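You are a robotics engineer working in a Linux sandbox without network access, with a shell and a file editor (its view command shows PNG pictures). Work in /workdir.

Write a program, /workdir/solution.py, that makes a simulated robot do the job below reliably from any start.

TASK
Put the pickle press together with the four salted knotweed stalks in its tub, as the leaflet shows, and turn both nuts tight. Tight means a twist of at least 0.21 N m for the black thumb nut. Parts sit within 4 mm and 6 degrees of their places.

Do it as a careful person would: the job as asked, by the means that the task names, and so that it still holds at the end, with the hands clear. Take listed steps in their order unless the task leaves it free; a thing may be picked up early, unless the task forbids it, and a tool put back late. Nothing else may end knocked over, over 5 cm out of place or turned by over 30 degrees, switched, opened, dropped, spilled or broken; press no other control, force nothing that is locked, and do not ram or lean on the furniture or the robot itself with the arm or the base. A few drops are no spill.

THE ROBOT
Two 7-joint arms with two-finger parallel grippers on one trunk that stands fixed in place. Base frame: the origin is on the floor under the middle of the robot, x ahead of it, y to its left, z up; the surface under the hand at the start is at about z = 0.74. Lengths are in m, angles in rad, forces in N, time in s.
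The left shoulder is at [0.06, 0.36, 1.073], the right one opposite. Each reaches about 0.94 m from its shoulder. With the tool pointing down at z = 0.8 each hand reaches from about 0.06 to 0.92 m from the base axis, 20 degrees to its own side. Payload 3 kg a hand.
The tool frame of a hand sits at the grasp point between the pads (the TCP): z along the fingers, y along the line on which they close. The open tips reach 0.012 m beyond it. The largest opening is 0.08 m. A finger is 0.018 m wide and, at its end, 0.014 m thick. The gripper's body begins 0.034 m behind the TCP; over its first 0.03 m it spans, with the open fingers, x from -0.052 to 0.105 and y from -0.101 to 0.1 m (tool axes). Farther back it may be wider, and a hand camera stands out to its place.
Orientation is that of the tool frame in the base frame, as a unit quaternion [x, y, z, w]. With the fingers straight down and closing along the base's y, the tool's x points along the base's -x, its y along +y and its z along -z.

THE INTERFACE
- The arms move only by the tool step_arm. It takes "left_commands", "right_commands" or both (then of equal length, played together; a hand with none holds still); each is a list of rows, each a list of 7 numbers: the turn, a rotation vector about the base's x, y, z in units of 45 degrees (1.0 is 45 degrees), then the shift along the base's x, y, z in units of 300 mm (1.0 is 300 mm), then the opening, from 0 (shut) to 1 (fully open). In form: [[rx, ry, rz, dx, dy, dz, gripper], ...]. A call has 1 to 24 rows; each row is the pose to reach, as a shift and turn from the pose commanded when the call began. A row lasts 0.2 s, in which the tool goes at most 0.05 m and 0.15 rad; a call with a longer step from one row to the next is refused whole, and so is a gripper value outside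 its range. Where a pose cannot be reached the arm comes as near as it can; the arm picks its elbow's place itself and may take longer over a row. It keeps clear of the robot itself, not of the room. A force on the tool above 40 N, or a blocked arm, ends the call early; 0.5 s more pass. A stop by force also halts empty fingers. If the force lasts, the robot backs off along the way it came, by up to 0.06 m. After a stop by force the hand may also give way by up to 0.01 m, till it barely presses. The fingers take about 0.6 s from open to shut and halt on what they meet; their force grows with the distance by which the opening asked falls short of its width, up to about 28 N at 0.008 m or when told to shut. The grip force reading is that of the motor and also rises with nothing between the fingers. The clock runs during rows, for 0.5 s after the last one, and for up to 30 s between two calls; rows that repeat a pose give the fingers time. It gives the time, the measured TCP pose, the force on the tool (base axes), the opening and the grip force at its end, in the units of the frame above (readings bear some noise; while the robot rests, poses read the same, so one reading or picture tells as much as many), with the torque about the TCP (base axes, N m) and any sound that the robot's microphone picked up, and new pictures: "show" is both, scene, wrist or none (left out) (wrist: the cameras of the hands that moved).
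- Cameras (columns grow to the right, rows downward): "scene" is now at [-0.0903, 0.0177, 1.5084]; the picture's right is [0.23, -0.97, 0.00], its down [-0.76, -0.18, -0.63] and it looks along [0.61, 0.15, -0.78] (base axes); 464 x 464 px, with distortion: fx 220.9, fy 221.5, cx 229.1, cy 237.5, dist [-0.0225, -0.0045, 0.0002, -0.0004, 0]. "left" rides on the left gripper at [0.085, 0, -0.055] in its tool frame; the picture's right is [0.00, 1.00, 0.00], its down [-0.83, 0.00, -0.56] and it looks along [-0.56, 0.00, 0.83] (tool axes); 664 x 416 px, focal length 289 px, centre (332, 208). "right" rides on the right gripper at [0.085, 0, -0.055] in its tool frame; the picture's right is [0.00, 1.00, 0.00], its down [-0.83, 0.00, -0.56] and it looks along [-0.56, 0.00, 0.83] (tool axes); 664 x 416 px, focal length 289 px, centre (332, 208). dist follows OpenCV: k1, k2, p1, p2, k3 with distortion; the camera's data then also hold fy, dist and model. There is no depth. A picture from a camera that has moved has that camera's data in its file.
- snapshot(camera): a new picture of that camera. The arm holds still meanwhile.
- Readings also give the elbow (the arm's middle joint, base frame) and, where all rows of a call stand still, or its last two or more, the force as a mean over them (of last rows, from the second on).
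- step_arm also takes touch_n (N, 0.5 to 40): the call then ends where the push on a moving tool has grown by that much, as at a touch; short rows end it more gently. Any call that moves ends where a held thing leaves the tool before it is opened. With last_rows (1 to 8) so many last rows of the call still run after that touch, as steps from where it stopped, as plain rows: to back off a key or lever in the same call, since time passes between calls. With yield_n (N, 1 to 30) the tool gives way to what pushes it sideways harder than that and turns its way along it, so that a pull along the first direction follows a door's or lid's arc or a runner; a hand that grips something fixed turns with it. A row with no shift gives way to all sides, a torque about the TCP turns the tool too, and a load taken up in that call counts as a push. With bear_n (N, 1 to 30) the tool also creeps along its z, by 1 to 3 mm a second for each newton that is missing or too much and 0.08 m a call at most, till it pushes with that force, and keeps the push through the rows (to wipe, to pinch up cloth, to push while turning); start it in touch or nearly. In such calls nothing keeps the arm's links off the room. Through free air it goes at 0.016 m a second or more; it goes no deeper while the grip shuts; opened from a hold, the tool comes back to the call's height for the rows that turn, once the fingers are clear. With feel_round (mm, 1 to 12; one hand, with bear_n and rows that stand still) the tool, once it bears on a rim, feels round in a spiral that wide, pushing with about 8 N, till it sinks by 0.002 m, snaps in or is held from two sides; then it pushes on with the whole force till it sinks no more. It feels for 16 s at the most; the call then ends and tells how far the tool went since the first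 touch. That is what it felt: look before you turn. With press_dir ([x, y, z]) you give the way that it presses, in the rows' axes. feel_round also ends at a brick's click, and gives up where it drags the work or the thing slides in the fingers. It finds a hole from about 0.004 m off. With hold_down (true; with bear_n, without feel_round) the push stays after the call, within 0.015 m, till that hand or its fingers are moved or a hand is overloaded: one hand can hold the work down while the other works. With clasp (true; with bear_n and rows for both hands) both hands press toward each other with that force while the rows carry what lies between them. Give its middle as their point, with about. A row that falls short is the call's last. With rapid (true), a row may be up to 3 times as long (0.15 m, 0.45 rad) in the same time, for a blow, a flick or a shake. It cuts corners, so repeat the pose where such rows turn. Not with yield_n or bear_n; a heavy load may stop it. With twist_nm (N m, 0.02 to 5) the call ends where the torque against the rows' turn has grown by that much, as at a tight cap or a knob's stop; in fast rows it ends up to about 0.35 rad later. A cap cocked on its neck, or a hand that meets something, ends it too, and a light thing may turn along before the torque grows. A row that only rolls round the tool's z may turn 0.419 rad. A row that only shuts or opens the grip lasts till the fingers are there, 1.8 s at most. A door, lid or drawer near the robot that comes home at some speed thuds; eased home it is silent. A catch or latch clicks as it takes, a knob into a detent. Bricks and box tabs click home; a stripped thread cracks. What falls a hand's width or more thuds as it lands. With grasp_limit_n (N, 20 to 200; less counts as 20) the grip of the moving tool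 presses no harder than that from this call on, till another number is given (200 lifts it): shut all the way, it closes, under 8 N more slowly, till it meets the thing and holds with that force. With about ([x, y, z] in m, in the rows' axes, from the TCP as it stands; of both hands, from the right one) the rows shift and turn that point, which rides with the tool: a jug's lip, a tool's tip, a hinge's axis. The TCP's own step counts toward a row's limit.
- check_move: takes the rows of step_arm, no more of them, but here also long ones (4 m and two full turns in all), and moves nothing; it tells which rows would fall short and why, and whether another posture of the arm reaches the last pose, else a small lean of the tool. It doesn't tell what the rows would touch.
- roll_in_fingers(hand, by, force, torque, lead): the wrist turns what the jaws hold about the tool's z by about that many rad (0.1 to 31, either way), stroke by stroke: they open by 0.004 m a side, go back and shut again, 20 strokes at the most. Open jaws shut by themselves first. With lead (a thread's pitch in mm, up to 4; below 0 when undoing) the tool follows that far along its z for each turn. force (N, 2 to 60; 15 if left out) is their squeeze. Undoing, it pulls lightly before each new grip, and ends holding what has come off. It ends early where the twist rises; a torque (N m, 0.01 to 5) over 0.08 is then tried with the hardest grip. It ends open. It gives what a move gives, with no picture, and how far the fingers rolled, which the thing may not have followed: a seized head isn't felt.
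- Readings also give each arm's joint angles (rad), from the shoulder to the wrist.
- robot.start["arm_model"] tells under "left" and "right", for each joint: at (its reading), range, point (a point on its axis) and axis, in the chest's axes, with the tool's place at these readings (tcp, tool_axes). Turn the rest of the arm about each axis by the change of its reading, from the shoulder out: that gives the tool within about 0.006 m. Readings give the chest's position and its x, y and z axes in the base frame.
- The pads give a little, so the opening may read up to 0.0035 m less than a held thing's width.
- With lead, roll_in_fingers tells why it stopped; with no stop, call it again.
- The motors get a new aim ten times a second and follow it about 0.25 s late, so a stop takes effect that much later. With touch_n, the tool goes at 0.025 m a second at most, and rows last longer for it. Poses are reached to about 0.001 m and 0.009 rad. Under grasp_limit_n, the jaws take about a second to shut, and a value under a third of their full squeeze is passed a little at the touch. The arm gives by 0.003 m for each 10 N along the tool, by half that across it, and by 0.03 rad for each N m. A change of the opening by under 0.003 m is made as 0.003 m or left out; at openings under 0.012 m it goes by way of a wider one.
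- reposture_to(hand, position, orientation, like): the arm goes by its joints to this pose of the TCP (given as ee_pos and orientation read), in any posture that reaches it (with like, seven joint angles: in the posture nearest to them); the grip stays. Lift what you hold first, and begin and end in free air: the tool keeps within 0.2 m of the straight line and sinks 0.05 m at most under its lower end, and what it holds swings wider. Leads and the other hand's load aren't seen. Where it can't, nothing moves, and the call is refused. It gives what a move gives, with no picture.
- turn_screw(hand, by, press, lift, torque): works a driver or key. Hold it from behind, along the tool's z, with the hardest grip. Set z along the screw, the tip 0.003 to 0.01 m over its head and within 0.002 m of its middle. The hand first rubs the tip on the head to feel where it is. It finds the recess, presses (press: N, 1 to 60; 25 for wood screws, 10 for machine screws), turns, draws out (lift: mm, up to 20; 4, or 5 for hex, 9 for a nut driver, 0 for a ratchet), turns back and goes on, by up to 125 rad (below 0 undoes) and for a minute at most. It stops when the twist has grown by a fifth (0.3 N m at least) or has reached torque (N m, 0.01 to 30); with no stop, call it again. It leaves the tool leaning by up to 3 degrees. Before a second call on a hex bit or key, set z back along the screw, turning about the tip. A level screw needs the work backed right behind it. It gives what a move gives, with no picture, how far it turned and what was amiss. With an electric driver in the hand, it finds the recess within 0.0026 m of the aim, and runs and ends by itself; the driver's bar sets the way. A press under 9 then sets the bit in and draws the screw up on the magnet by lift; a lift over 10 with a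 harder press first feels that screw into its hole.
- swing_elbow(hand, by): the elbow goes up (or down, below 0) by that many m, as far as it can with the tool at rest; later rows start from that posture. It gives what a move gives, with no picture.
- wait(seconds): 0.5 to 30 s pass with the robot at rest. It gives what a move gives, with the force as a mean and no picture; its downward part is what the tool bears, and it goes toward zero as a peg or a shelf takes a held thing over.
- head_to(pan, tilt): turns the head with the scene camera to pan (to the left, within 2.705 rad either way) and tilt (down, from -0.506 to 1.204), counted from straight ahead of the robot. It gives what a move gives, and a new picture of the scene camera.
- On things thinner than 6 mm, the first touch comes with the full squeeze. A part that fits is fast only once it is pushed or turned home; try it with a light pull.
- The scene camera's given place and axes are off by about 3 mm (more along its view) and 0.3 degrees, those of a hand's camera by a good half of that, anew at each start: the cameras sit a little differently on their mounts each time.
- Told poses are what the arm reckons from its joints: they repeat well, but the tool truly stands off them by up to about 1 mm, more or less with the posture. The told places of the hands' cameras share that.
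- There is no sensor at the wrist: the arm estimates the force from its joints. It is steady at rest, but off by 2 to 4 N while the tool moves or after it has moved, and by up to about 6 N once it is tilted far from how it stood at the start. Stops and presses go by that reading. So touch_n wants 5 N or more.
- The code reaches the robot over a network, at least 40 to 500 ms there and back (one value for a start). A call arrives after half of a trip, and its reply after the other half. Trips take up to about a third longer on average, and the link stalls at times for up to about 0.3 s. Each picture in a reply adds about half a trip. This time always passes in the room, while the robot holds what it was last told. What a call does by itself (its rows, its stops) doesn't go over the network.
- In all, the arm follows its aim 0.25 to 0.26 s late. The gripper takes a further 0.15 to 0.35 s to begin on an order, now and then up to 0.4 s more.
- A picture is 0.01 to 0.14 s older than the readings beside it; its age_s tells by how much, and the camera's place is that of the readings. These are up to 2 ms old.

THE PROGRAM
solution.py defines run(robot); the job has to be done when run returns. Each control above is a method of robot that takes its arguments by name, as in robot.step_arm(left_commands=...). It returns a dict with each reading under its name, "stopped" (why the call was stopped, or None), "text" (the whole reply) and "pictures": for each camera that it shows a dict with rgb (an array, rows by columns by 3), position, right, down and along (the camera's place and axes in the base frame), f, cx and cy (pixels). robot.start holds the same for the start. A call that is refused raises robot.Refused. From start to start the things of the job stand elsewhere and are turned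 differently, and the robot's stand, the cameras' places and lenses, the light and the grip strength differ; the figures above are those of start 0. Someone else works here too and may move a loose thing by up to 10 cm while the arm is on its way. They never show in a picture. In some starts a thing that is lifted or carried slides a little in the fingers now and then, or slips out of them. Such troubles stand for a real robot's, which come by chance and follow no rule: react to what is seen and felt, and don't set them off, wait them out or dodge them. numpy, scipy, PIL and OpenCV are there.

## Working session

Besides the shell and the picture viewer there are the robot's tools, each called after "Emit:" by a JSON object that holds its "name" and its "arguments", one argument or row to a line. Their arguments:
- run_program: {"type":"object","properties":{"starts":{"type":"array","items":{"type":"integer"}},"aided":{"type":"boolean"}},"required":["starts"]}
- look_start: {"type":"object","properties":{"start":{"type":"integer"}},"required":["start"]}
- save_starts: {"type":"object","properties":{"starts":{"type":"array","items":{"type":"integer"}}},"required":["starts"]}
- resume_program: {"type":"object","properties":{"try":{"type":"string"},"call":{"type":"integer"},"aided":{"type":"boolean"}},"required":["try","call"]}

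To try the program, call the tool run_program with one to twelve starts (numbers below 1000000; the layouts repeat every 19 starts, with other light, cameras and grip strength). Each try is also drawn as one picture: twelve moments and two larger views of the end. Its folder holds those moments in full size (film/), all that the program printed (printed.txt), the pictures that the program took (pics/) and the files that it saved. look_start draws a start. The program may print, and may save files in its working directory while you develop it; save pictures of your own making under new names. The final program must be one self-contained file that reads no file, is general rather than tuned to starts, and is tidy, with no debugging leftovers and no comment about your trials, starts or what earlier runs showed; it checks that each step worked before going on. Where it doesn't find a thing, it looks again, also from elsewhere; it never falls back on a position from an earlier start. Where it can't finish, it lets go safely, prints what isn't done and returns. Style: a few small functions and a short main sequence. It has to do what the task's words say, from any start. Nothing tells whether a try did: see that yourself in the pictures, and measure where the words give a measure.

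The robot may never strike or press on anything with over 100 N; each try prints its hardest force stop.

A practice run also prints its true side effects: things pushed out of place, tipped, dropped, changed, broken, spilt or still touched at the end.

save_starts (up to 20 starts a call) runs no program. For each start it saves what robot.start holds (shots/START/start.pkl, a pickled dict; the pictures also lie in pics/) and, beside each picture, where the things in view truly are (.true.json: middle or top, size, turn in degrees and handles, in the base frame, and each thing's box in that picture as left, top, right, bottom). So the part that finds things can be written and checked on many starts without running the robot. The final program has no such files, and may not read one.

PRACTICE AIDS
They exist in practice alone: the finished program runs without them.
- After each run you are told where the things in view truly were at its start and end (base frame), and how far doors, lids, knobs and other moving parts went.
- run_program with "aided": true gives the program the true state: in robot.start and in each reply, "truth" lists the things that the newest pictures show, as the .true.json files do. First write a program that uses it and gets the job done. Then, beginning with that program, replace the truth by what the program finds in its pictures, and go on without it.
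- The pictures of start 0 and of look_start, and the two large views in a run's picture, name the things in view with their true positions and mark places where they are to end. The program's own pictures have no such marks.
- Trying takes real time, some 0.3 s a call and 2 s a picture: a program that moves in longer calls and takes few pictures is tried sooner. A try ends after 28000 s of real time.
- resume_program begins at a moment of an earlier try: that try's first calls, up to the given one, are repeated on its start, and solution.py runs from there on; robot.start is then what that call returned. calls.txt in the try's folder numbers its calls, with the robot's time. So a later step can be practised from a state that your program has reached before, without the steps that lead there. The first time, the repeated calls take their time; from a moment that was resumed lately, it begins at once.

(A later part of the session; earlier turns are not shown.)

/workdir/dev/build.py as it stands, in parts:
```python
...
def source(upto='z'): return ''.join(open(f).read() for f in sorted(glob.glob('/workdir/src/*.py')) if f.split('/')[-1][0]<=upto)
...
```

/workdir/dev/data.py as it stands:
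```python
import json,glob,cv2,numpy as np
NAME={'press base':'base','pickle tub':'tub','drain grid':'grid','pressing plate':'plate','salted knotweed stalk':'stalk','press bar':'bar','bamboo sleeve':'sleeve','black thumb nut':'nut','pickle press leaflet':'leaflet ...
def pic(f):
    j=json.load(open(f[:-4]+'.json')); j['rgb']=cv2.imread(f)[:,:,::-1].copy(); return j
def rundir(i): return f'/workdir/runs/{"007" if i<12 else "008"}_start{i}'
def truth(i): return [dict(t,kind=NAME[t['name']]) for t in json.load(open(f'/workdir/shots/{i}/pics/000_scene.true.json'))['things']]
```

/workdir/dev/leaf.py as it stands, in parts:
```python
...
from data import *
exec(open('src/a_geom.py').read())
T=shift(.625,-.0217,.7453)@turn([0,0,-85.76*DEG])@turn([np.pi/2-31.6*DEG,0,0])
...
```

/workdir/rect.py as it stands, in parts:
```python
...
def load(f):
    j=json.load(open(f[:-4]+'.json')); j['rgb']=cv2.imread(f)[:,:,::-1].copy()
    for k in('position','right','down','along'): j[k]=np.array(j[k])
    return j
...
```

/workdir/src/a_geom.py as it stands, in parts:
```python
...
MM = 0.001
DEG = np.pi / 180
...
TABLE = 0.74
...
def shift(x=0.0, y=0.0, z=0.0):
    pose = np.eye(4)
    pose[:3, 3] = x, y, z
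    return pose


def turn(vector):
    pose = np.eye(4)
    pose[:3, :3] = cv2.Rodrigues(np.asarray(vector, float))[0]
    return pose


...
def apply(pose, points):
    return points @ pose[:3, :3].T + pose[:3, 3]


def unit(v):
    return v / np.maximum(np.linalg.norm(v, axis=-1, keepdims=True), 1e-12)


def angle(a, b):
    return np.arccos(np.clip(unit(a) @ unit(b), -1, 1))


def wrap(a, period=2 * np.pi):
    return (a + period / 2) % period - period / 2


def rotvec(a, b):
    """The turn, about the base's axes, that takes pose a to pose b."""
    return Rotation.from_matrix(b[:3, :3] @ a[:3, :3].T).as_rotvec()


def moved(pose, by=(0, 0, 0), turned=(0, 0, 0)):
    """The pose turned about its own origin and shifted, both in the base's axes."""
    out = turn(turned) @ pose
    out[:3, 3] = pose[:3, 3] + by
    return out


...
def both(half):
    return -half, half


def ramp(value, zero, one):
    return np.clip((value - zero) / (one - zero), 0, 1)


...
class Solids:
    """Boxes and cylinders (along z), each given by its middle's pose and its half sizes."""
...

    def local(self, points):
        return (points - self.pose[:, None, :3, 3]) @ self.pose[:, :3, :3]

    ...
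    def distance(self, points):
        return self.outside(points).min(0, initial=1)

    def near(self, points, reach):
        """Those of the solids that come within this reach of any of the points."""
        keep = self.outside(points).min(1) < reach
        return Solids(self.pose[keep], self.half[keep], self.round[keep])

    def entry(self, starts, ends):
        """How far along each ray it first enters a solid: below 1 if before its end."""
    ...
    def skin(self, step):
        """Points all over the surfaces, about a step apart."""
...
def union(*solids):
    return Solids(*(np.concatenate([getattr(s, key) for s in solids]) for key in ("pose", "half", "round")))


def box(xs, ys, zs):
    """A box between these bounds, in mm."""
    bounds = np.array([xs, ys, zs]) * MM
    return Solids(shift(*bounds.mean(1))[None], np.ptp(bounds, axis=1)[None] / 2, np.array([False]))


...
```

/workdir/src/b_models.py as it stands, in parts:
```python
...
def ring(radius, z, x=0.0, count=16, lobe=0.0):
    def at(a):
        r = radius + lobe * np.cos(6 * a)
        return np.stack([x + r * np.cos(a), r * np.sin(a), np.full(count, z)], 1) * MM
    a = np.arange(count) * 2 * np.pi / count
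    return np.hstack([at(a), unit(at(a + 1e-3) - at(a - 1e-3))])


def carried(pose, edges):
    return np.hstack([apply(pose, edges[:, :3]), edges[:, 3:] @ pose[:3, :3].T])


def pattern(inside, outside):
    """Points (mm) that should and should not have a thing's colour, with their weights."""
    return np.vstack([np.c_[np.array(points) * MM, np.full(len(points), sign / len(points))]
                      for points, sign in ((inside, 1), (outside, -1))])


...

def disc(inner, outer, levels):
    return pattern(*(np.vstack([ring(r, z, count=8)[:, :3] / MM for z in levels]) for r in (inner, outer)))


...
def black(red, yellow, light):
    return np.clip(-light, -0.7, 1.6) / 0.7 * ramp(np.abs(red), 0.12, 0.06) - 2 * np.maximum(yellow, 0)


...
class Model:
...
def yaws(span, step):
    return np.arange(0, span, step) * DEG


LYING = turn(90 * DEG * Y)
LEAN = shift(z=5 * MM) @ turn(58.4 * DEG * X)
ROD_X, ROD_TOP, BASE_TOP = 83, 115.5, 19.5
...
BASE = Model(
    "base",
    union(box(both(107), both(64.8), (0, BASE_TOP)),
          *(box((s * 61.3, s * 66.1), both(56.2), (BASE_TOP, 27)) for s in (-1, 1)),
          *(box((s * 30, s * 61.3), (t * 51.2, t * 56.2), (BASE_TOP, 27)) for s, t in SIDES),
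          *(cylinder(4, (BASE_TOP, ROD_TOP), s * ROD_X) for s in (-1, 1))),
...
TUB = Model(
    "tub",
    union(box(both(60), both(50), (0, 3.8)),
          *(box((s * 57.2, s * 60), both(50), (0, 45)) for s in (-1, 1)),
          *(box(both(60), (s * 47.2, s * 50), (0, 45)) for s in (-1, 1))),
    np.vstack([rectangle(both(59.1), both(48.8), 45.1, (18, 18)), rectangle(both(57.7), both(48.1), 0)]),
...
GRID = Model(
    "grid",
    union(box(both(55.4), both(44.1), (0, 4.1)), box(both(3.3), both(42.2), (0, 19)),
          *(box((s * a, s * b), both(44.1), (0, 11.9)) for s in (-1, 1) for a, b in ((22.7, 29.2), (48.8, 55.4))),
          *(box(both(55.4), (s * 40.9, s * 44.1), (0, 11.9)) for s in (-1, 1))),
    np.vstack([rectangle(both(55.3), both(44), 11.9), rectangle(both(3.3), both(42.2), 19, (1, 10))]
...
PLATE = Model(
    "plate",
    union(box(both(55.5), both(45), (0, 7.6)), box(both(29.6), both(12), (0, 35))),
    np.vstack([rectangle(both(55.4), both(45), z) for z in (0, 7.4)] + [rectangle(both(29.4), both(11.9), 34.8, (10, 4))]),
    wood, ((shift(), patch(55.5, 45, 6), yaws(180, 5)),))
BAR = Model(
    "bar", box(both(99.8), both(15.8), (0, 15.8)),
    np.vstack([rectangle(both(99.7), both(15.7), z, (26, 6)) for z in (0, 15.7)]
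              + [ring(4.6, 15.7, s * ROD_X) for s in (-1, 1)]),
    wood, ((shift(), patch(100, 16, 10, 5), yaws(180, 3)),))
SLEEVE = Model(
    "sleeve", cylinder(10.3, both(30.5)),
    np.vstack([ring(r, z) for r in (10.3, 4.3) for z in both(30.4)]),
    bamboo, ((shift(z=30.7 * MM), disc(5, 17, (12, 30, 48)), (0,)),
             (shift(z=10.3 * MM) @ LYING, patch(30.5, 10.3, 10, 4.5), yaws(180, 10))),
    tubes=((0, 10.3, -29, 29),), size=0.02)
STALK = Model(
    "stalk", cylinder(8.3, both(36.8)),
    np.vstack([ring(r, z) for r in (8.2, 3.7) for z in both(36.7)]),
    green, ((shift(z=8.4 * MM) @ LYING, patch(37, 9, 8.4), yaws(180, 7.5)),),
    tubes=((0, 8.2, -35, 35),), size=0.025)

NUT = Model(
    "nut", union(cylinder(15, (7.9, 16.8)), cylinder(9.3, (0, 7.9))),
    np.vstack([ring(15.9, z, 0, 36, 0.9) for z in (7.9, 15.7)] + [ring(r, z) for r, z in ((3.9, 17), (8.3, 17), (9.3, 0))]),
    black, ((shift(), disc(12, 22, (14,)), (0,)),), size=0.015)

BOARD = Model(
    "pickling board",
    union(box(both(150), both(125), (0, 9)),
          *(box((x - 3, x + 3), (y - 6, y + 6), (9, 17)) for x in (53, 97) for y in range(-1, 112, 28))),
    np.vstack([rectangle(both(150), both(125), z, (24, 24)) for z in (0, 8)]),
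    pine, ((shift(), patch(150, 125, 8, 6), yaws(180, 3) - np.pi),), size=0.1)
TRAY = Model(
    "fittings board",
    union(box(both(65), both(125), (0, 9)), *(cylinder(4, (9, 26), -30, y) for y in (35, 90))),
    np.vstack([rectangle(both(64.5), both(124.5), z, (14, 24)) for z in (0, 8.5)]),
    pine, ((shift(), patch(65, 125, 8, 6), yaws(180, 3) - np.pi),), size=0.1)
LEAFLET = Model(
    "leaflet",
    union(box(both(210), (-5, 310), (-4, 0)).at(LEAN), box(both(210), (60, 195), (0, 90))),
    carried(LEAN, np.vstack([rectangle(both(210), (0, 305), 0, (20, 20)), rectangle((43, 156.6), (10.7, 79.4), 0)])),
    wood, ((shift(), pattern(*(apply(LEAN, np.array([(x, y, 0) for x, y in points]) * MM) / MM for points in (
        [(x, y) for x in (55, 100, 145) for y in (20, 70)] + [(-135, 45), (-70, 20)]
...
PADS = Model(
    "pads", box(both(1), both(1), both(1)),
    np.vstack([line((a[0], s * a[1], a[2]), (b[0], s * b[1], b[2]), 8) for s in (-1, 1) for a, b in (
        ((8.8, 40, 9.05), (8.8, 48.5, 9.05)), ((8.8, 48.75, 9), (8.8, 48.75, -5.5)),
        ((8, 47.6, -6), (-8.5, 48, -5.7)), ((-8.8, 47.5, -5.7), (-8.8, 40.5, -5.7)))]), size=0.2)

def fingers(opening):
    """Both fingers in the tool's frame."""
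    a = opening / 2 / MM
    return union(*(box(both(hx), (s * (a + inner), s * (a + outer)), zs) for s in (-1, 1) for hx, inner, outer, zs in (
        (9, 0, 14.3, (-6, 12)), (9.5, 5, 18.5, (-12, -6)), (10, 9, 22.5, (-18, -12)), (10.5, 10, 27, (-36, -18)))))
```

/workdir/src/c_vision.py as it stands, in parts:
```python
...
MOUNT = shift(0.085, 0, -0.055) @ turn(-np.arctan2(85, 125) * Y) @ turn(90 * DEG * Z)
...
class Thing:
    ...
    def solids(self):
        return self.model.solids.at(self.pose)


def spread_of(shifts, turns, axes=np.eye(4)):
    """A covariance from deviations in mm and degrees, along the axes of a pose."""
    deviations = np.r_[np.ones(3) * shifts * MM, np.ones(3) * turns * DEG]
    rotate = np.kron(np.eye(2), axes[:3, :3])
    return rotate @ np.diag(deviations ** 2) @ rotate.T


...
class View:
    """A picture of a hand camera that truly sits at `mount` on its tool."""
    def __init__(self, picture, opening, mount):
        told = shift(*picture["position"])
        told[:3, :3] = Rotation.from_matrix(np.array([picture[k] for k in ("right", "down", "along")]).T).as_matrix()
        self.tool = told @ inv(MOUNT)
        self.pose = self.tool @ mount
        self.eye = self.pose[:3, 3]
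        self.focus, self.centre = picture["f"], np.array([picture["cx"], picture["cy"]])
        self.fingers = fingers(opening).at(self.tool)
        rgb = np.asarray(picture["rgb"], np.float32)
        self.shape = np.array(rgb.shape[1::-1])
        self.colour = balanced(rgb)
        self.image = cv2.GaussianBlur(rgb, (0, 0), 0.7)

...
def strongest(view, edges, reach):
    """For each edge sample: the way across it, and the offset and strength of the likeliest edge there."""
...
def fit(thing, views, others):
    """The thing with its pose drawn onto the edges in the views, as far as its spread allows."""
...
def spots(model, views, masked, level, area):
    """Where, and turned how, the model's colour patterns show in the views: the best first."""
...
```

View /workdir/v/s0.png

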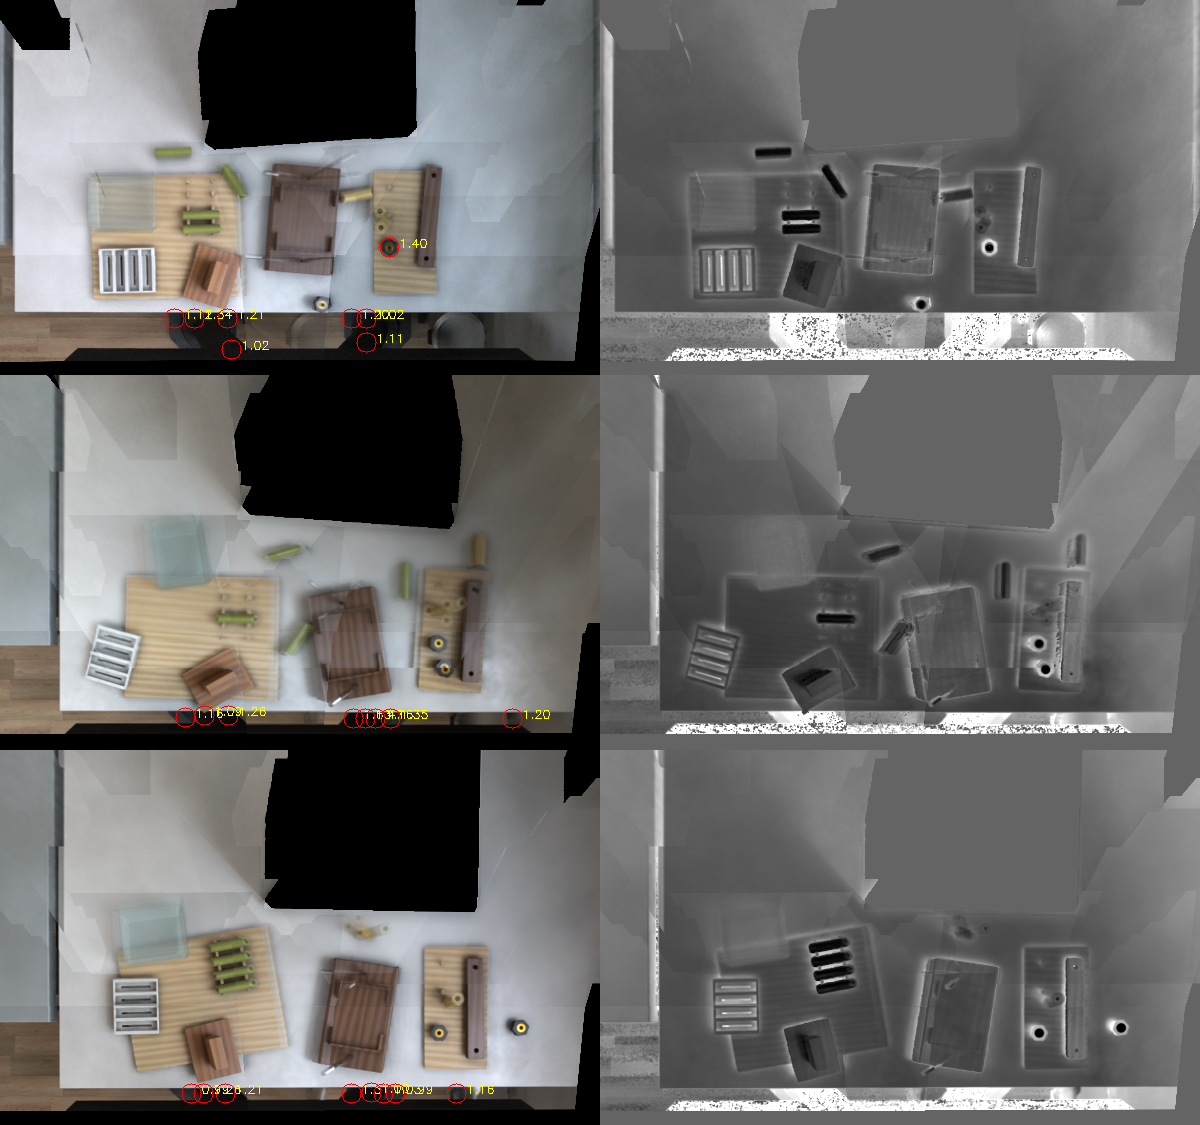

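```bash
cd /workdir && python3 - <<'E'
s=open('src/b_models.py').read()
s=s.replace('''def disc(inner, outer, levels):
    return pattern(*(np.vstack([ring(r, z, count=8)[:, :3] / MM for z in levels]) for r in (inner, outer)))
''','''def circles(radii, levels):
    return np.vstack([ring(r, z, count=8)[:, :3] / MM for r in radii for z in levels])
''')
s=s.replace("disc(5, 17, (12, 30, 48))","pattern(circles([5], (12, 30, 48)), circles([17], (12, 30, 48)))")
s=s.replace("disc(12, 22, (14,))","pattern(circles([12], [15]), circles((5, 7, 22), [15]))")
s=s.replace("return np.clip(-light, -0.7, 1.6) / 0.7 * ramp(np.abs(red), 0.12, 0.06) - 2 * np.maximum(yellow, 0)","return np.clip(-light, -0.7, 1.2) - 2 * np.clip(yellow, 0, 0.6)")
open('src/b_models.py','w').write(s)
E
cat >> src/c_vision.py <<'E'


TABLETOP = box((0, 1500), both(1500), (-200, 0)).at(shift(z=TABLE))


def resting(model, pose, things):
    """The thing at this spot as it would rest on whatever is known to lie under it."""
    points = apply(pose, model.solids.skin(0.4 * model.size))
    foot = points[:, 2].min()
    points = pose[:3, 3] + 0.8 * (points - pose[:3, 3])
    above, below = points * (1, 1, 0) + (TABLE + 0.03) * Z, points * (1, 1, 0) + (TABLE - 0.07) * Z
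    flats = [t.solids.near(t.pose[None, :3, 3], 5 * MM) for t in things if t.model in (BOARD, TRAY, BASE)]
    tops = above[:, 2] - 0.1 * union(TABLETOP, *flats).entry(above, below) + 0.25 * MM
    level = np.ptp(tops) < 2 * MM
    lifted = moved(pose, (0.5 * (tops.max() + tops.mean()) - foot) * Z)
    wide = 4 + 60 * model.size
    return Thing(model, lifted, spread_of((wide, wide, 0.6 if level else 4), (0.5, 0.5, 5) if level else (5, 5, 5)))


def overlap(a, b):
    """Whether two things would reach well into one another."""
    return b.solids.distance(apply(a.pose, a.model.solids.skin(0.3 * a.model.size))).min() < -5 * MM


def detect(model, views, things, count, area, level=TABLE + 4 * MM):
    """Up to so many further things of this model that the views show, the surest first."""
    masked = [t.solids for t in things if t.model is LEAFLET]
    others = [t.solids for t in things if not t.model.clear]
    fitted = []
    for score, pose in spots(model, views, masked, level, area)[:count + 4]:
        thing = fit(resting(model, pose, things), views, others)
        fitted.append((np.nan_to_num(thing.match) * min(score, 1), thing))
    found = []
    for merit, thing in sorted(fitted, key=lambda pair: -pair[0]):
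        thing.merit = merit
        if not any(overlap(thing, other) for other in found):
            found.append(thing)
    return found


def calibrate(pictures):
    """Where a hand's camera truly sits, from how it sees the open fingers."""
    view = View({**pictures[0], "rgb": np.mean([p["rgb"] for p in pictures], 0)}, 1.0, MOUNT)
    pads = fit(Thing(PADS, view.tool, spread_of(2, 0.15)), [view], [])
    return inv(pads.pose) @ view.pose, pads.match
E
cat > dev/t_cal.py <<'E'
import sys,time,pickle; sys.path[:0]=['dev','.']
from data import *; from build import source
exec(source('c'))
for i in range(19):
    o=[]
    for h in('left','right'):
        for ns in(('000','001','002'),('003',)):
            m,q=calibrate([pic(f'{rundir(i)}/pics/{n}_{h}.png') for n in ns]); e=inv(MOUNT)@m
            o.append(f"{(e[:3,3]*1e3).round(2)} {(rotvec(np.eye(4),e)*1e3).round(1) if len(ns)>1 else ''} {q:.2f}")
    print(i,' | '.join(o))
cal=pickle.load(open('ba.pkl','rb'))[2]
for h in cal:
    e=cal[h]; T=MOUNT@shift(*e[:3])@turn(e[3:]); m,q=calibrate([pic(f'{rundir(0)}/pics/{n}_{h}.png') for n in ('000','001','002')]); print(h,(m@inv(T))[:3,3]*1e3)
E
python3 dev/t_cal.py
```

```text
0 [ 2.73 -0.93 -0.53] [-0.2 -0.2 -1.2] 1.00 | [ 2.67 -0.92 -0.49]  1.00 | [-0.96 -0.12  1.46] [-0.1  0.1  0.1] 1.00 | [-0.96 -0.1   1.47]  0.99
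1 [-1.55  0.8  -3.98] [-0.1 -0.7 -1. ] 0.99 | [-1.6   0.84 -3.88]  0.96 | [-0.43  1.41  0.23] [-0.2  0.9  2.8] 1.00 | [-0.41  1.46  0.28]  1.00
2 [-0.65 -0.48  1.09] [-0.1 -0.2 -1.3] 1.00 | [-0.66 -0.45  1.16]  1.00 | [ 0.29 -0.21  0.81] [-0.2 -0.3 -1. ] 1.00 | [ 0.31 -0.16  0.85]  1.00
3 [0.04 0.12 1.58] [-0.1 -0.1 -0.2] 1.00 | [0.01 0.16 1.64]  1.00 | [-1.24  1.23 -1.17] [-0.3  0.8  1.2] 1.00 | [-1.19  1.35 -1.09]  1.00
4 [-0.16  0.09 -1.05] [-0.3 -0.3 -0.8] 1.00 | [-0.16  0.1  -1.01]  1.00 | [-0.88  2.18  3.58] [-0.1 -0.   0.1] 1.00 | [-0.87  2.19  3.59]  1.00
5 [-0.39  0.52  2.28] [-0.5  0.3  0.5] 1.00 | [-0.39  0.52  2.29]  1.00 | [1.28 1.22 3.15] [-0.5  0.9  1.2] 1.00 | [1.33 1.25 3.24]  0.99
6 [-1.29  1.56 -0.92] [-0.1 -0.2 -1.3] 1.00 | [-1.33  1.57 -0.86]  1.00 | [1.01 0.95 1.89] [-0.2 -0.  -0.8] 1.00 | [1.08 1.   1.91]  1.00
7 [2.07 2.51 3.3 ] [-0.2 -0.2 -1.1] 1.00 | [2.05 2.59 3.38]  1.00 | [-0.41  0.84  0.21] [-0.3  0.2 -0.4] 1.00 | [-0.39  0.86  0.24]  1.00
8 [ 0.48  0.56 -0.08] [-0.2 -0.7 -1.4] 1.00 | [ 0.43  0.59 -0.03]  1.00 | [ 0.34  1.19 -0.38] [ 0.  -0.5 -0.9] 1.00 | [ 0.34  1.19 -0.36]  1.00
9 [-0.48  1.38  0.95] [-0.1 -0.3 -1.3] 1.00 | [-0.48  1.33  0.97]  1.00 | [0.83 1.8  4.37] [-0.2  0.3  0.6] 1.00 | [0.86 1.84 4.41]  1.00
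10 [-0.18  1.02 -3.2 ] [-0.2 -0.7 -1.9] 0.99 | [-0.24  1.06 -3.15]  0.99 | [0.57 0.35 2.25] [-0.3  1.2  2.3] 1.00 | [0.57 0.4  2.28]  1.00
11 [1.21 0.66 4.14] [-0.1  0.5 -0.4] 1.00 | [1.21 0.68 4.18]  1.00 | [-0.12  0.37  1.83] [-0.3  0.3  0.4] 1.00 | [-0.06  0.4   1.87]  0.99
12 [ 1.28 -0.1  -1.29] [-0.1  0.3  0.6] 1.00 | [ 1.2  -0.03 -1.18]  1.00 | [ 1.85 -1.12  3.15] [0.1 0.2 1. ] 1.00 | [ 1.8  -1.12  3.13]  1.00
13 [1.45 0.01 2.82] [-0.3  1.   1.6] 1.00 | [1.49 0.   2.83]  1.00 | [-0.23  0.75 -2.69] [-0.4 -0.3 -1.3] 1.00 | [-0.17  0.79 -2.61]  1.00
14 [0.   1.37 2.23] [-0.3 -0.2 -0.6] 1.00 | [-0.05  1.4   2.3 ]  0.99 | [1.29 1.31 3.2 ] [-0.2 -0.   0.1] 1.00 | [1.27 1.35 3.24]  1.00
15 [0.4  1.92 2.1 ] [-0.3 -0.1  0.5] 1.00 | [0.38 1.97 2.12]  1.00 | [1.9  1.28 1.91] [-0.1  0.3  1.1] 1.00 | [1.89 1.29 1.94]  1.00
16 [-0.52  2.06 -2.37] [-0.3  0.5  2.1] 0.98 | [-0.55  2.07 -2.29]  0.97 | [0.86 0.16 0.72] [-0.1 -0.  -0. ] 1.00 | [0.86 0.19 0.74]  1.00
17 [2.72 0.38 2.28] [-0.4  0.1 -0.1] 1.00 | [2.63 0.44 2.37]  1.00 | [ 0.13  0.58 -0.72] [-0.2 -0.7 -1.8] 1.00 | [ 0.13  0.6  -0.7 ]  1.00
18 [1.59 0.78 4.31] [-0.4  0.3  0.1] 1.00 | [1.56 0.71 4.34]  1.00 | [-0.02 -0.46 -0.67] [-0.1  0.4  1.3] 1.00 | [ 0.03 -0.41 -0.62]  1.00
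left [-0.52109219 -0.13156061  0.3378    ]
right [-0.86836789 -0.11498508 -0.29458966]
```

```bash
cd /workdir && cat > dev/t_cal2.py <<'E'
import sys,time,pickle; sys.path[:0]=['dev','.']
from data import *; from build import source
exec(source('c'))
cal=pickle.load(open('ba.pkl','rb'))[2]
for h in cal:
    e=cal[h]; T=MOUNT@shift(*e[:3])@turn(e[3:]); ps=[pic(f'{rundir(0)}/pics/{n}_{h}.png') for n in ('000','001','002','003')]
    v=View({**ps[0],'rgb':np.mean([p['rgb'] for p in ps],0)},1,T)
    a,off,s=strongest(v,carried(v.tool,PADS.edges),4)
    print(h,(off.reshape(8,8).mean(1)).round(2), a.reshape(8,8,2).mean(1).round(1).tolist())
E
python3 dev/t_cal2.py
```

```text
left [-0.02 -0.56 -0.57 -0.14 -0.09  1.11  1.25  0.34] [[-0.0, 1.0], [0.9, 0.5], [0.9, -0.5], [0.0, -1.0], [0.0, -1.0], [0.9, -0.4], [0.9, 0.5], [-0.0, 1.0]]
right [-2.13 -1.3   1.24  2.17  2.4   2.45 -0.36 -1.92] [[-0.0, 1.0], [0.9, 0.5], [0.9, -0.5], [0.0, -1.0], [0.0, -1.0], [0.9, -0.5], [0.9, 0.5], [-0.0, 1.0]]
```

```bash
cd /workdir && python3 - <<'E'
s=open('src/b_models.py').read()
s=s.replace('''((8.8, 40, 9.05), (8.8, 48.5, 9.05)), ((8.8, 48.75, 9), (8.8, 48.75, -5.5)),
        ((8, 47.6, -6), (-8.5, 48, -5.7)), ((-8.8, 47.5, -5.7), (-8.8, 40.5, -5.7)))''','''((8.8, 40.4, 9.4), (8.8, 49, 9.4)), ((8.8, 49.3, 9.3), (8.8, 49.3, -5.4)),
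        ((8, 48.1, -5.8), (-8.5, 48.4, -5.6)), ((-8.8, 47.9, -5.6), (-8.8, 40.9, -5.6)))''')
open('src/b_models.py','w').write(s)
s=open('src/c_vision.py').read()
s=s.replace('np.array([picture["cx"], picture["cy"]])','np.array([picture["cx"], picture["cy"]]) - 0.5')
open('src/c_vision.py','w').write(s)
E
cat > dev/t_det.py <<'E'
import sys,time,pickle; sys.path[:0]=['dev','.']
from data import *; from build import source
exec(source('c'))
M=dict(leaflet=LEAFLET,board=BOARD,tray=TRAY,base=BASE,plate=PLATE,bar=BAR,grid=GRID,tub=TUB,stalk=STALK,nut=NUT,sleeve=SLEEVE)
CZ=dict(leaflet=(0,96.5,133),board=(0,0,9),tray=(0,0,13),base=(0,0,58),plate=(0,0,18),bar=(0,0,8),grid=(0,0,9.5),tub=(0,0,22.5),stalk=(0,0,0),sleeve=(0,0,0),nut=(0,0,8.5))
E=[]; ST={k:[] for k in M}
for i in (map(int,sys.argv[1:]) if len(sys.argv)>1 else range(19)):
    P={h:[pic(f'{rundir(i)}/pics/{n}_{h}.png') for n in('000','001','002')] for h in('left','right')}
    t0=time.time(); mounts={h:calibrate(P[h])[0] for h in P}; E+=[(inv(MOUNT)@m)[:3,3]*1e3 for m in mounts.values()]
    views=[View(p,.08,mounts[h]) for h in P for p in P[h]]
    tr=truth(i); things=[]; o=[]
    for k,m in M.items():
        T=[t for t in tr if t['kind']==k]; n=len(T)
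        F=detect(m,views,things,n,((.2,.9),(-.6,.6))); things+=F[:n]
        for f in F[:n]:
            c=apply(f.pose,np.array(CZ[k])*MM); j=int(np.argmin([np.linalg.norm(c-t['centre']) for t in T])); t=T[j]; e=(c-t['centre'])*1e3
            ax=f.pose[:3,2] if k=='stalk' else f.pose[:3,0]; dy=wrap(np.arctan2(ax[1],ax[0])/DEG-t['yaw'],60 if k=='nut' else 180)*(k!='sleeve')
            if k=='nut': dy=wrap(dy-30,60)
            tilt=angle(f.pose[:3,2],Z)/DEG; tilt=abs(90-tilt) if k=='stalk' else tilt
            ST[k].append([*e,dy,f.match,f.merit,F[n].merit if len(F)>n else 0])
            if np.linalg.norm(e)>3 or abs(dy)>3 or (k!='stalk' and abs(tilt-t['tilt'])>3): o.append(f"{k} e{e.round(0)} yaw{dy:.0f} tilt{tilt:.0f}/{t['tilt']} m{f.match:.2f}/{f.merit:.2f}")
        if len(F)<n: o.append(k+' MISS')
    print(i,f'{time.time()-t0:.1f}s',' | '.join(o))
    pickle.dump(([(t.model.name,t.pose,t.spread) for t in things],mounts),open(f'dev/world{i}.pkl','wb'))
print(np.mean(E,0))
for k,s in ST.items():
    s=np.array(s); print(k,'med',np.median(s[:,:4],0).round(1),'mad',np.median(np.abs(s[:,:4]-np.median(s[:,:4],0)),0).round(1),'match',np.percentile(s[:,4],[0,50,100]).round(2),'merit',np.percentile(s[:,5],[0,10,50]).round(2),'false',np.percentile(s[:,6],[50,90,100]).round(2))
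E
python3 dev/t_det.py
```

```text
0 5.5s leaflet e[-2. -1.  3.] yaw0 tilt1/0 m0.90/0.61 | nut e[0. 0. 1.] yaw-5 tilt0/0 m0.76/0.66
1 4.9s nut e[-0. -0.  1.] yaw-6 tilt0/0 m0.99/0.99 | nut e[-0. -1.  1.] yaw28 tilt0/0 m0.82/0.82
2 4.8s leaflet e[-3. -2.  3.] yaw-0 tilt1/0 m0.99/0.66 | nut e[0. 0. 0.] yaw-29 tilt0/0 m0.83/0.83 | nut e[102. 437.   0.] yaw-29 tilt0/0 m0.55/0.21
3 5.0s leaflet e[-1. -2.  2.] yaw-0 tilt1/0 m0.96/0.69 | nut e[ 0. -1.  1.] yaw5 tilt0/0 m0.88/0.88 | nut e[-0. -1.  0.] yaw-27 tilt0/0 m0.79/0.79
4 4.8s leaflet e[-4.  1.  3.] yaw0 tilt1/0 m0.99/0.70 | board e[-1.  3. -0.] yaw0 tilt0/0 m0.95/0.61 | tray e[ -4. 423.   9.] yaw3 tilt1/0 m1.00/0.63 | plate e[0. 1. 9.] yaw0 tilt0/0 m0.65/0.51 | bar e[-3. -0. -9.] yaw-0 tilt0/0 m0.70/0.54 | stalk e[-1.  1.  9.] yaw-0 tilt0/5 m0.69/0.58 | stalk e[-1.  2.  9.] yaw1 tilt0/5 m0.61/0.55 | nut e[-1.  1.  1.] yaw11 tilt0/0 m0.90/0.87 | nut e[-1.  1. -8.] yaw0 tilt0/0 m0.79/0.79 | sleeve e[  2.   2. -10.] yaw-0 tilt0/0 m0.65/0.52
5 4.7s board e[-1. -5. -0.] yaw-0 tilt0/0 m0.92/0.72 | nut e[-0. -1.  0.] yaw-6 tilt0/0 m0.85/0.85
6 5.1s leaflet e[-2.  0.  3.] yaw0 tilt1/0 m0.99/0.72 | tray e[ -2. 405.  10.] yaw0 tilt3/0 m0.94/0.47 | bar e[ 2. -1. -9.] yaw0 tilt0/0 m0.87/0.78 | nut e[-0. -0.  0.] yaw-27 tilt0/0 m0.82/0.75 | nut e[-1.  1. -8.] yaw1 tilt0/0 m0.73/0.73 | sleeve e[ 0.  1. -9.] yaw-0 tilt0/0 m0.80/0.64
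7 4.9s tray e[ 45. 465.   9.] yaw-90 tilt0/0 m1.00/0.48 | bar e[ 1. -0. -9.] yaw0 tilt0/0 m0.88/0.83 | stalk e[-1.  1.  9.] yaw-0 tilt0/5 m0.71/0.67 | stalk e[-2.  1.  9.] yaw-1 tilt0/5 m0.71/0.63 | nut e[1. 0. 1.] yaw27 tilt0/0 m0.85/0.85 | nut e[ 2.  1. -8.] yaw0 tilt0/0 m0.74/0.74 | sleeve e[-1.  0. -9.] yaw-0 tilt0/0 m0.82/0.64
8 5.3s leaflet e[-2. -2.  3.] yaw-1 tilt1/0 m0.97/0.70 | tray e[  6. 440.   9.] yaw0 tilt0/0 m0.92/0.53 | bar e[ 3. -1. -9.] yaw-0 tilt0/0 m0.89/0.81 | tub e[ 2.  2. -1.] yaw1 tilt6/5 m0.77/0.77 | stalk e[-1.  1.  9.] yaw1 tilt0/5 m0.80/0.70 | stalk e[1. 1. 9.] yaw1 tilt0/5 m0.67/0.58 | nut e[ 0. -0.  1.] yaw-3 tilt0/0 m0.90/0.90 | nut e[ 0.  2. -8.] yaw-1 tilt0/0 m0.72/0.72 | sleeve e[ 1.  1. -9.] yaw0 tilt0/0 m0.68/0.53
9 5.2s leaflet e[-3.  0.  3.] yaw-0 tilt1/0 m0.95/0.73 | board e[-1.  3. -0.] yaw0 tilt0/0 m0.83/0.54 | tray e[  4. 404.   9.] yaw2 tilt0/0 m1.00/0.65 | plate e[1. 1. 9.] yaw0 tilt0/0 m0.68/0.58 | bar e[-0. -0. -9.] yaw0 tilt0/0 m0.80/0.72 | stalk e[-2.  1.  9.] yaw0 tilt0/5 m0.73/0.58 | nut e[-1.  0.  1.] yaw6 tilt0/0 m0.88/0.80 | nut e[ 1.  2. -8.] yaw1 tilt0/0 m0.76/0.76 | sleeve e[ -2.   1. -10.] yaw0 tilt0/0 m0.80/0.65
10 5.1s leaflet e[-2. -1.  3.] yaw-0 tilt1/0 m0.91/0.60 | nut e[-0. -0.  0.] yaw-7 tilt0/0 m0.86/0.86
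11 5.6s leaflet e[-3. -0.  2.] yaw0 tilt1/0 m0.98/0.73 | tray e[-3. 45. -0.] yaw-5 tilt0/0 m0.76/0.39 | tub e[ 2. 17. -8.] yaw-89 tilt1/0 m0.57/0.53 | stalk e[ 1. -1. -3.] yaw-0 tilt0/8 m0.98/0.96 | stalk e[ 1. -2. -5.] yaw-2 tilt0/13 m0.70/0.63 | nut e[-2. -1.  0.] yaw-3 tilt0/0 m0.95/0.95
12 4.8s leaflet e[-3. -1.  3.] yaw0 tilt1/0 m1.00/0.73 | tray e[118. 413.   7.] yaw-5 tilt2/0 m0.42/0.21 | bar e[ 3. -1. -9.] yaw0 tilt0/0 m0.82/0.73 | stalk e[-4. -0. 11.] yaw0 tilt0/38 m0.69/0.63 | nut e[-0.  1. -8.] yaw5 tilt0/0 m0.95/0.95 | nut e[-0. -1.  1.] yaw5 tilt0/0 m0.93/0.93 | sleeve e[ 2.  1. -9.] yaw0 tilt0/0 m0.71/0.58
13 4.5s leaflet e[-2. -0.  3.] yaw-0 tilt1/0 m0.97/0.66 | nut e[-0.  1.  1.] yaw5 tilt0/0 m1.00/1.00 | nut e[-0.  1.  1.] yaw19 tilt0/0 m0.85/0.85
14 5.6s tray e[-4. -1. -0.] yaw-1 tilt0/0 mnan/0.00 | nut e[1. 1. 0.] yaw6 tilt0/0 m0.85/0.57
15 5.0s leaflet e[-3. -0.  3.] yaw-0 tilt1/0 m0.99/0.61 | tub e[-0.  1. -4.] yaw-0 tilt8/8 m0.83/0.83 | nut e[ 1. -1.  1.] yaw15 tilt0/0 m0.90/0.90 | nut e[ 1. -0.  0.] yaw30 tilt0/0 m0.84/0.84
16 5.3s leaflet e[-3. -1.  3.] yaw0 tilt1/0 m0.90/0.58 | nut e[-1. -0.  1.] yaw-9 tilt0/0 m0.97/0.97 | nut e[-0.  0.  0.] yaw25 tilt0/0 m0.81/0.81
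17 5.4s leaflet e[-3. -1.  3.] yaw-0 tilt1/0 m0.98/0.65 | tray e[ -3. 466.   9.] yaw-1 tilt0/0 m0.18/0.08 | bar e[-1. -3. -9.] yaw-0 tilt0/0 m0.82/0.75 | tub e[-2.  0.  3.] yaw1 tilt5/0 m0.67/0.67 | nut e[-0. -2. -8.] yaw-2 tilt0/0 m0.71/0.71 | sleeve e[ 1. -2. -9.] yaw-0 tilt0/0 m0.71/0.56
18 5.8s grid e[-2. -3.  2.] yaw1 tilt5/9 m0.91/0.91
[0.24816819 0.11302568 0.27264207]
leaflet med [-2.3 -0.7  2.6 -0.1] mad [0.5 0.6 0.4 0.3] match [0.76 0.97 1.  ] merit [0.51 0.59 0.66] false [0.2  0.28 0.3 ]
board med [-0.6  0.5 -0.   0. ] mad [0.6 0.9 0.  0.1] match [0.76 0.87 1.  ] merit [0.41 0.45 0.53] false [0.32 0.41 0.56]
tray med [-1.  1. -0.  0.] mad [1.1 2.  0.  1. ] match [nan nan nan] merit [0. 0. 0.] false [0.   0.15 0.6 ]
base med [-0.  -0.4 -0.1  0. ] mad [0.4 0.6 0.1 0.2] match [0.75 0.84 0.91] merit [0.61 0.64 0.71] false [0.23 0.33 0.43]
plate med [-0.2 -0.1  0.2 -0.1] mad [0.4 0.4 0.3 0.2] match [0.65 0.95 1.  ] merit [0.51 0.58 0.75] false [0.25 0.29 0.34]
bar med [-0.2 -0.3  0.   0. ] mad [0.7 0.4 0.2 0.1] match [0.7  0.89 0.98] merit [0.54 0.69 0.8 ] false [0.28 0.32 0.38]
grid med [-0.1 -0.3  0.1  0.2] mad [0.5 0.5 0.4 0.3] match [0.91 0.99 1.  ] merit [0.72 0.92 0.99] false [0.76 0.93 0.99]
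tub med [0.  0.4 0.5 0.2] mad [0.9 1.  0.6 0.3] match [0.57 0.85 0.96] merit [0.53 0.65 0.73] false [0.19 0.4  0.56]
stalk med [ 0.   0.2  0.3 -0. ] mad [0.5 0.6 0.2 0.3] match [0.61 0.93 1.  ] merit [0.55 0.64 0.83] false [0.06 0.14 0.14]
nut med [-0.1  0.1  0.5  0.5] mad [0.4 0.6 0.  4.5] match [0.55 0.86 1.  ] merit [0.21 0.72 0.85] false [0.22 0.25 0.3 ]
sleeve med [-0.1 -0.  -0.5  0. ] mad [0.6 0.5 0.1 0. ] match [0.65 0.97 1.  ] merit [0.52 0.62 0.75] false [0.51 0.64 0.65]
```

```bash
cd /workdir && python3 - <<'E'
s=open('src/c_vision.py').read()
a=s.index('def resting('); b=s.index('def calibrate')
s=s[:a]+'''def resting(model, pose, things):
    """The thing at this spot as it would rest on whatever is known to lie under it."""
    points = apply(pose, model.solids.skin(0.3 * model.size))
    foot = points[:, 2].min()
    points = points[points[:, 2] < foot + 12 * MM] * (1, 1, 0) + (TABLE + 0.03) * Z
    points += 3 * MM * unit((points - pose[:3, 3]) * (1, 1, 0))
    slabs = [t.solids.first() for t in things if t.model in FLAT and model not in FLAT]
    tops = points[:, 2] - 0.1 * union(TABLETOP, *slabs).entry(points, points - 0.1 * Z) + 0.25 * MM
    level = np.ptp(tops) < 2 * MM
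    lifted = moved(pose, (0.5 * (tops.max() + tops.mean()) - foot) * Z)
    wide, tilt = 4 + 60 * model.size, 0.5 if level else 6
    return Thing(model, lifted, spread_of((wide, wide, 0.6 if level else 5), (tilt, tilt, 20 if model is NUT else 5)))


def overlap(a, b):
    """Whether two things would reach well into one another."""
    core = replace(a.solids, half=np.maximum(a.solids.half - 4 * MM, 1e-4))
    return b.solids.distance(core.skin(0.3 * a.model.size)).min() < 0


def detect(model, views, things, count, area, level=TABLE + 4 * MM):
    """Up to so many further things of this model that the views show, the surest first."""
    masked = [t.solids for t in things if t.model is LEAFLET]
    others = [t.solids for t in things if not t.model.clear]
    guesses = ((score, resting(model, pose, things)) for score, pose in spots(model, views, masked, level, area))
    guesses = ((score, guess) for score, guess in guesses
               if not any(overlap(guess, t) for t in things if t.model.cue is model.cue))
    fitted = []
    for score, guess in itertools.islice(guesses, count + 4):
        thing = fit(guess, views, others)
        fitted.append((np.nan_to_num(thing.match) * min(score, 1), thing))
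    found = []
    for merit, thing in sorted(fitted, key=lambda pair: -pair[0]):
        thing.merit = merit
        if not any(overlap(thing, other) for other in things + found):
            found.append(thing)
    return found


'''+s[b:]
s=s.replace("TABLETOP = box(","FLAT = (BOARD, TRAY, BASE, LEAFLET)\nTABLETOP = box(")
s=s.replace("for t in things if t.model in FLAT and model not in FLAT]","for t in things if t.model in FLAT[:3] and model not in FLAT]")
open('src/c_vision.py','w').write(s)
s=open('src/a_geom.py').read()
s=s.replace('''    def local(self''','''    def first(self):
        return Solids(self.pose[:1], self.half[:1], self.round[:1])

    def local(self''')
open('src/a_geom.py','w').write(s)
s=open('src/b_models.py').read()
s=s.replace("turn(58.4 * DEG * X)","turn(57.5 * DEG * X)").replace("(-5, 310), (-4, 0)","(-2, 310), (-4, 0)")
s=s.replace('''black, ((shift(), pattern(circles([12], [15]), circles((5, 7, 22), [15])), (0,)),), size=0.015)''','''black, ((shift(), NUT_MARKS, (0,)),
            (shift(z=17 * MM) @ turn(180 * DEG * X), NUT_MARKS, (0,)),
            (KEELED, pattern(apply(KEELED, ring(12, 16)[:, :3]) / MM, apply(KEELED, ring(6, 17)[:, :3]) / MM),
             yaws(360, 20))), size=0.015)''')
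s=s.replace('''NUT = Model(''','''NUT_MARKS = pattern(circles([12], [15]), circles((5, 7, 22), [15]))
KEELED = shift(-7 * MM, 0, 7.2 * MM) @ turn(51 * DEG * Y)
NUT = Model(''')
open('src/b_models.py','w').write(s)
E
python3 dev/t_det.py
```

```text
0 6.1s bar e[1. 0. 1.] yaw0 tilt4/0 m0.98/0.92
1 5.7s leaflet e[-4.  0.  2.] yaw-0 tilt1/0 m0.93/0.65 | grid MISS | nut e[ 2. -0.  5.] yaw-27 tilt6/0 m0.81/0.81
2 5.5s leaflet e[-3. -2.  2.] yaw-0 tilt1/0 m0.90/0.61 | nut e[0. 0. 1.] yaw-5 tilt0/0 m0.99/0.99 | nut e[ 1. -0.  3.] yaw13 tilt51/51 m0.90/0.78
3 5.6s leaflet e[-2. -2.  2.] yaw-0 tilt1/0 m0.98/0.73 | sleeve e[-15.  19. -21.] yaw-0 tilt90/0 m0.56/0.26
4 5.5s leaflet e[-3.  1.  2.] yaw0 tilt1/0 m0.94/0.66 | board e[-1.  3. -0.] yaw0 tilt0/0 m0.95/0.61 | sleeve MISS
5 5.4s board e[-1. -5. -0.] yaw-0 tilt0/0 m0.92/0.72 | sleeve e[-10.  21. -21.] yaw0 tilt90/0 m0.61/0.28
6 5.9s leaflet e[-3.  1.  3.] yaw0 tilt2/0 m0.98/0.69 | tray e[-6. 27.  0.] yaw-10 tilt0/0 m0.17/0.10
7 5.7s leaflet e[-3. -1.  1.] yaw-0 tilt1/0 m0.90/0.61 | nut e[1. 0. 1.] yaw25 tilt0/0 m0.86/0.86 | sleeve MISS
8 6.2s tray e[-4. 67. -0.] yaw-2 tilt0/0 m0.29/0.13 | base MISS | bar e[ 3. -1. -9.] yaw-0 tilt0/0 m0.89/0.81 | nut e[ 0. -0.  7.] yaw-1 tilt174/0 m0.86/0.86
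9 6.1s leaflet e[-3. -0.  2.] yaw-0 tilt1/0 m0.95/0.71 | board e[-1.  3. -0.] yaw0 tilt0/0 m0.83/0.54 | tray e[ 1. 44.  0.] yaw2 tilt0/0 m0.81/0.46 | base MISS
10 6.0s leaflet e[-3. -1.  3.] yaw-0 tilt2/0 m0.90/0.59 | sleeve MISS
11 6.6s leaflet e[-3. -0.  1.] yaw0 tilt1/0 m0.97/0.74 | tray e[-3. 45. -0.] yaw-5 tilt0/0 m0.76/0.39 | tub MISS | stalk e[ 2. -1. -4.] yaw-0 tilt0/8 m0.99/0.96
12 5.5s leaflet e[-4. -1.  3.] yaw0 tilt2/0 m0.98/0.68 | tub e[-181. -389.   -8.] yaw-9 tilt0/0 m0.28/0.13 | nut e[0. 0. 0.] yaw1 tilt4/0 m1.00/1.00 | nut MISS | sleeve e[-124.   78.  -10.] yaw0 tilt0/0 m0.45/0.25
13 5.4s leaflet e[-2. -0.  2.] yaw-0 tilt1/0 m0.92/0.60 | sleeve MISS
14 6.2s tray e[-4. -1. -0.] yaw-1 tilt0/0 mnan/0.00 | sleeve MISS
15 5.7s leaflet e[-3. -1.  3.] yaw-0 tilt2/0 m0.94/0.56 | tub e[-122.  259.   -7.] yaw-8 tilt0/8 m0.32/0.15 | nut e[ 0. -2.  0.] yaw5 tilt180/0 m0.86/0.86
16 6.0s sleeve MISS
17 6.1s leaflet e[-3. -1.  3.] yaw-0 tilt1/0 m0.97/0.65 | tray e[-3.  2. -0.] yaw0 tilt0/0 mnan/0.00 | tub e[-33. 255.  -8.] yaw90 tilt0/0 m0.20/0.08 | sleeve MISS
18 6.2s grid e[-2. -3.  3.] yaw1 tilt5/9 m0.91/0.91 | tub e[-433. -464.   -6.] yaw77 tilt0/5 m0.52/0.18 | sleeve MISS
[0.24816819 0.11302568 0.27264207]
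leaflet med [-2.9 -0.8  1.8 -0.1] mad [0.6 0.6 0.4 0.2] match [0.79 0.94 0.98] merit [0.54 0.56 0.65] false [0.22 0.27 0.28]
board med [-0.6  0.5 -0.   0. ] mad [0.6 0.9 0.  0.1] match [0.76 0.87 1.  ] merit [0.41 0.45 0.53] false [0.29 0.35 0.37]
tray med [-1.  0. -0.  0.] mad [1. 1. 0. 0.] match [nan nan nan] merit [0. 0. 0.] false [0. 0. 0.]
base med [-0.  -0.5 -0.1  0. ] mad [0.3 0.6 0.1 0.2] match [0.75 0.84 0.91] merit [0.61 0.63 0.71] false [0.   0.   0.22]
plate med [-0.3 -0.1  0.1 -0.1] mad [0.5 0.3 0.3 0.2] match [0.89 0.96 1.  ] merit [0.64 0.66 0.75] false [0.19 0.27 0.32]
bar med [-0.2  0.   0.1 -0.1] mad [0.5 0.4 0.1 0.2] match [0.77 0.95 0.98] merit [0.57 0.72 0.86] false [0.   0.3  0.33]
grid med [-0.2 -0.5  0.1  0.2] mad [0.6 0.6 0.3 0.2] match [0.91 0.99 1.  ] merit [0.73 0.92 0.99] false [0.   0.   0.14]
tub med [-0.4 -0.1  0.5  0.1] mad [1.2 0.9 0.5 0.3] match [0.2  0.84 0.95] merit [0.08 0.14 0.68] false [0.08 0.15 0.18]
stalk med [ 0.   0.1 -0.2 -0.1] mad [0.4 0.5 0.2 0.3] match [0.82 0.94 1.  ] merit [0.64 0.71 0.83] false [0. 0. 0.]
nut med [-0.1 -0.   0.5  0.3] mad [0.5 0.4 0.  0.8] match [0.76 0.95 1.  ] merit [0.59 0.8  0.95] false [0.   0.   0.22]
sleeve med [-0.3  0.1 -0.5  0. ] mad [0.7 0.4 0.  0. ] match [0.45 0.98 1.  ] merit [0.25 0.63 0.76] false [0. 0. 0.]
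```

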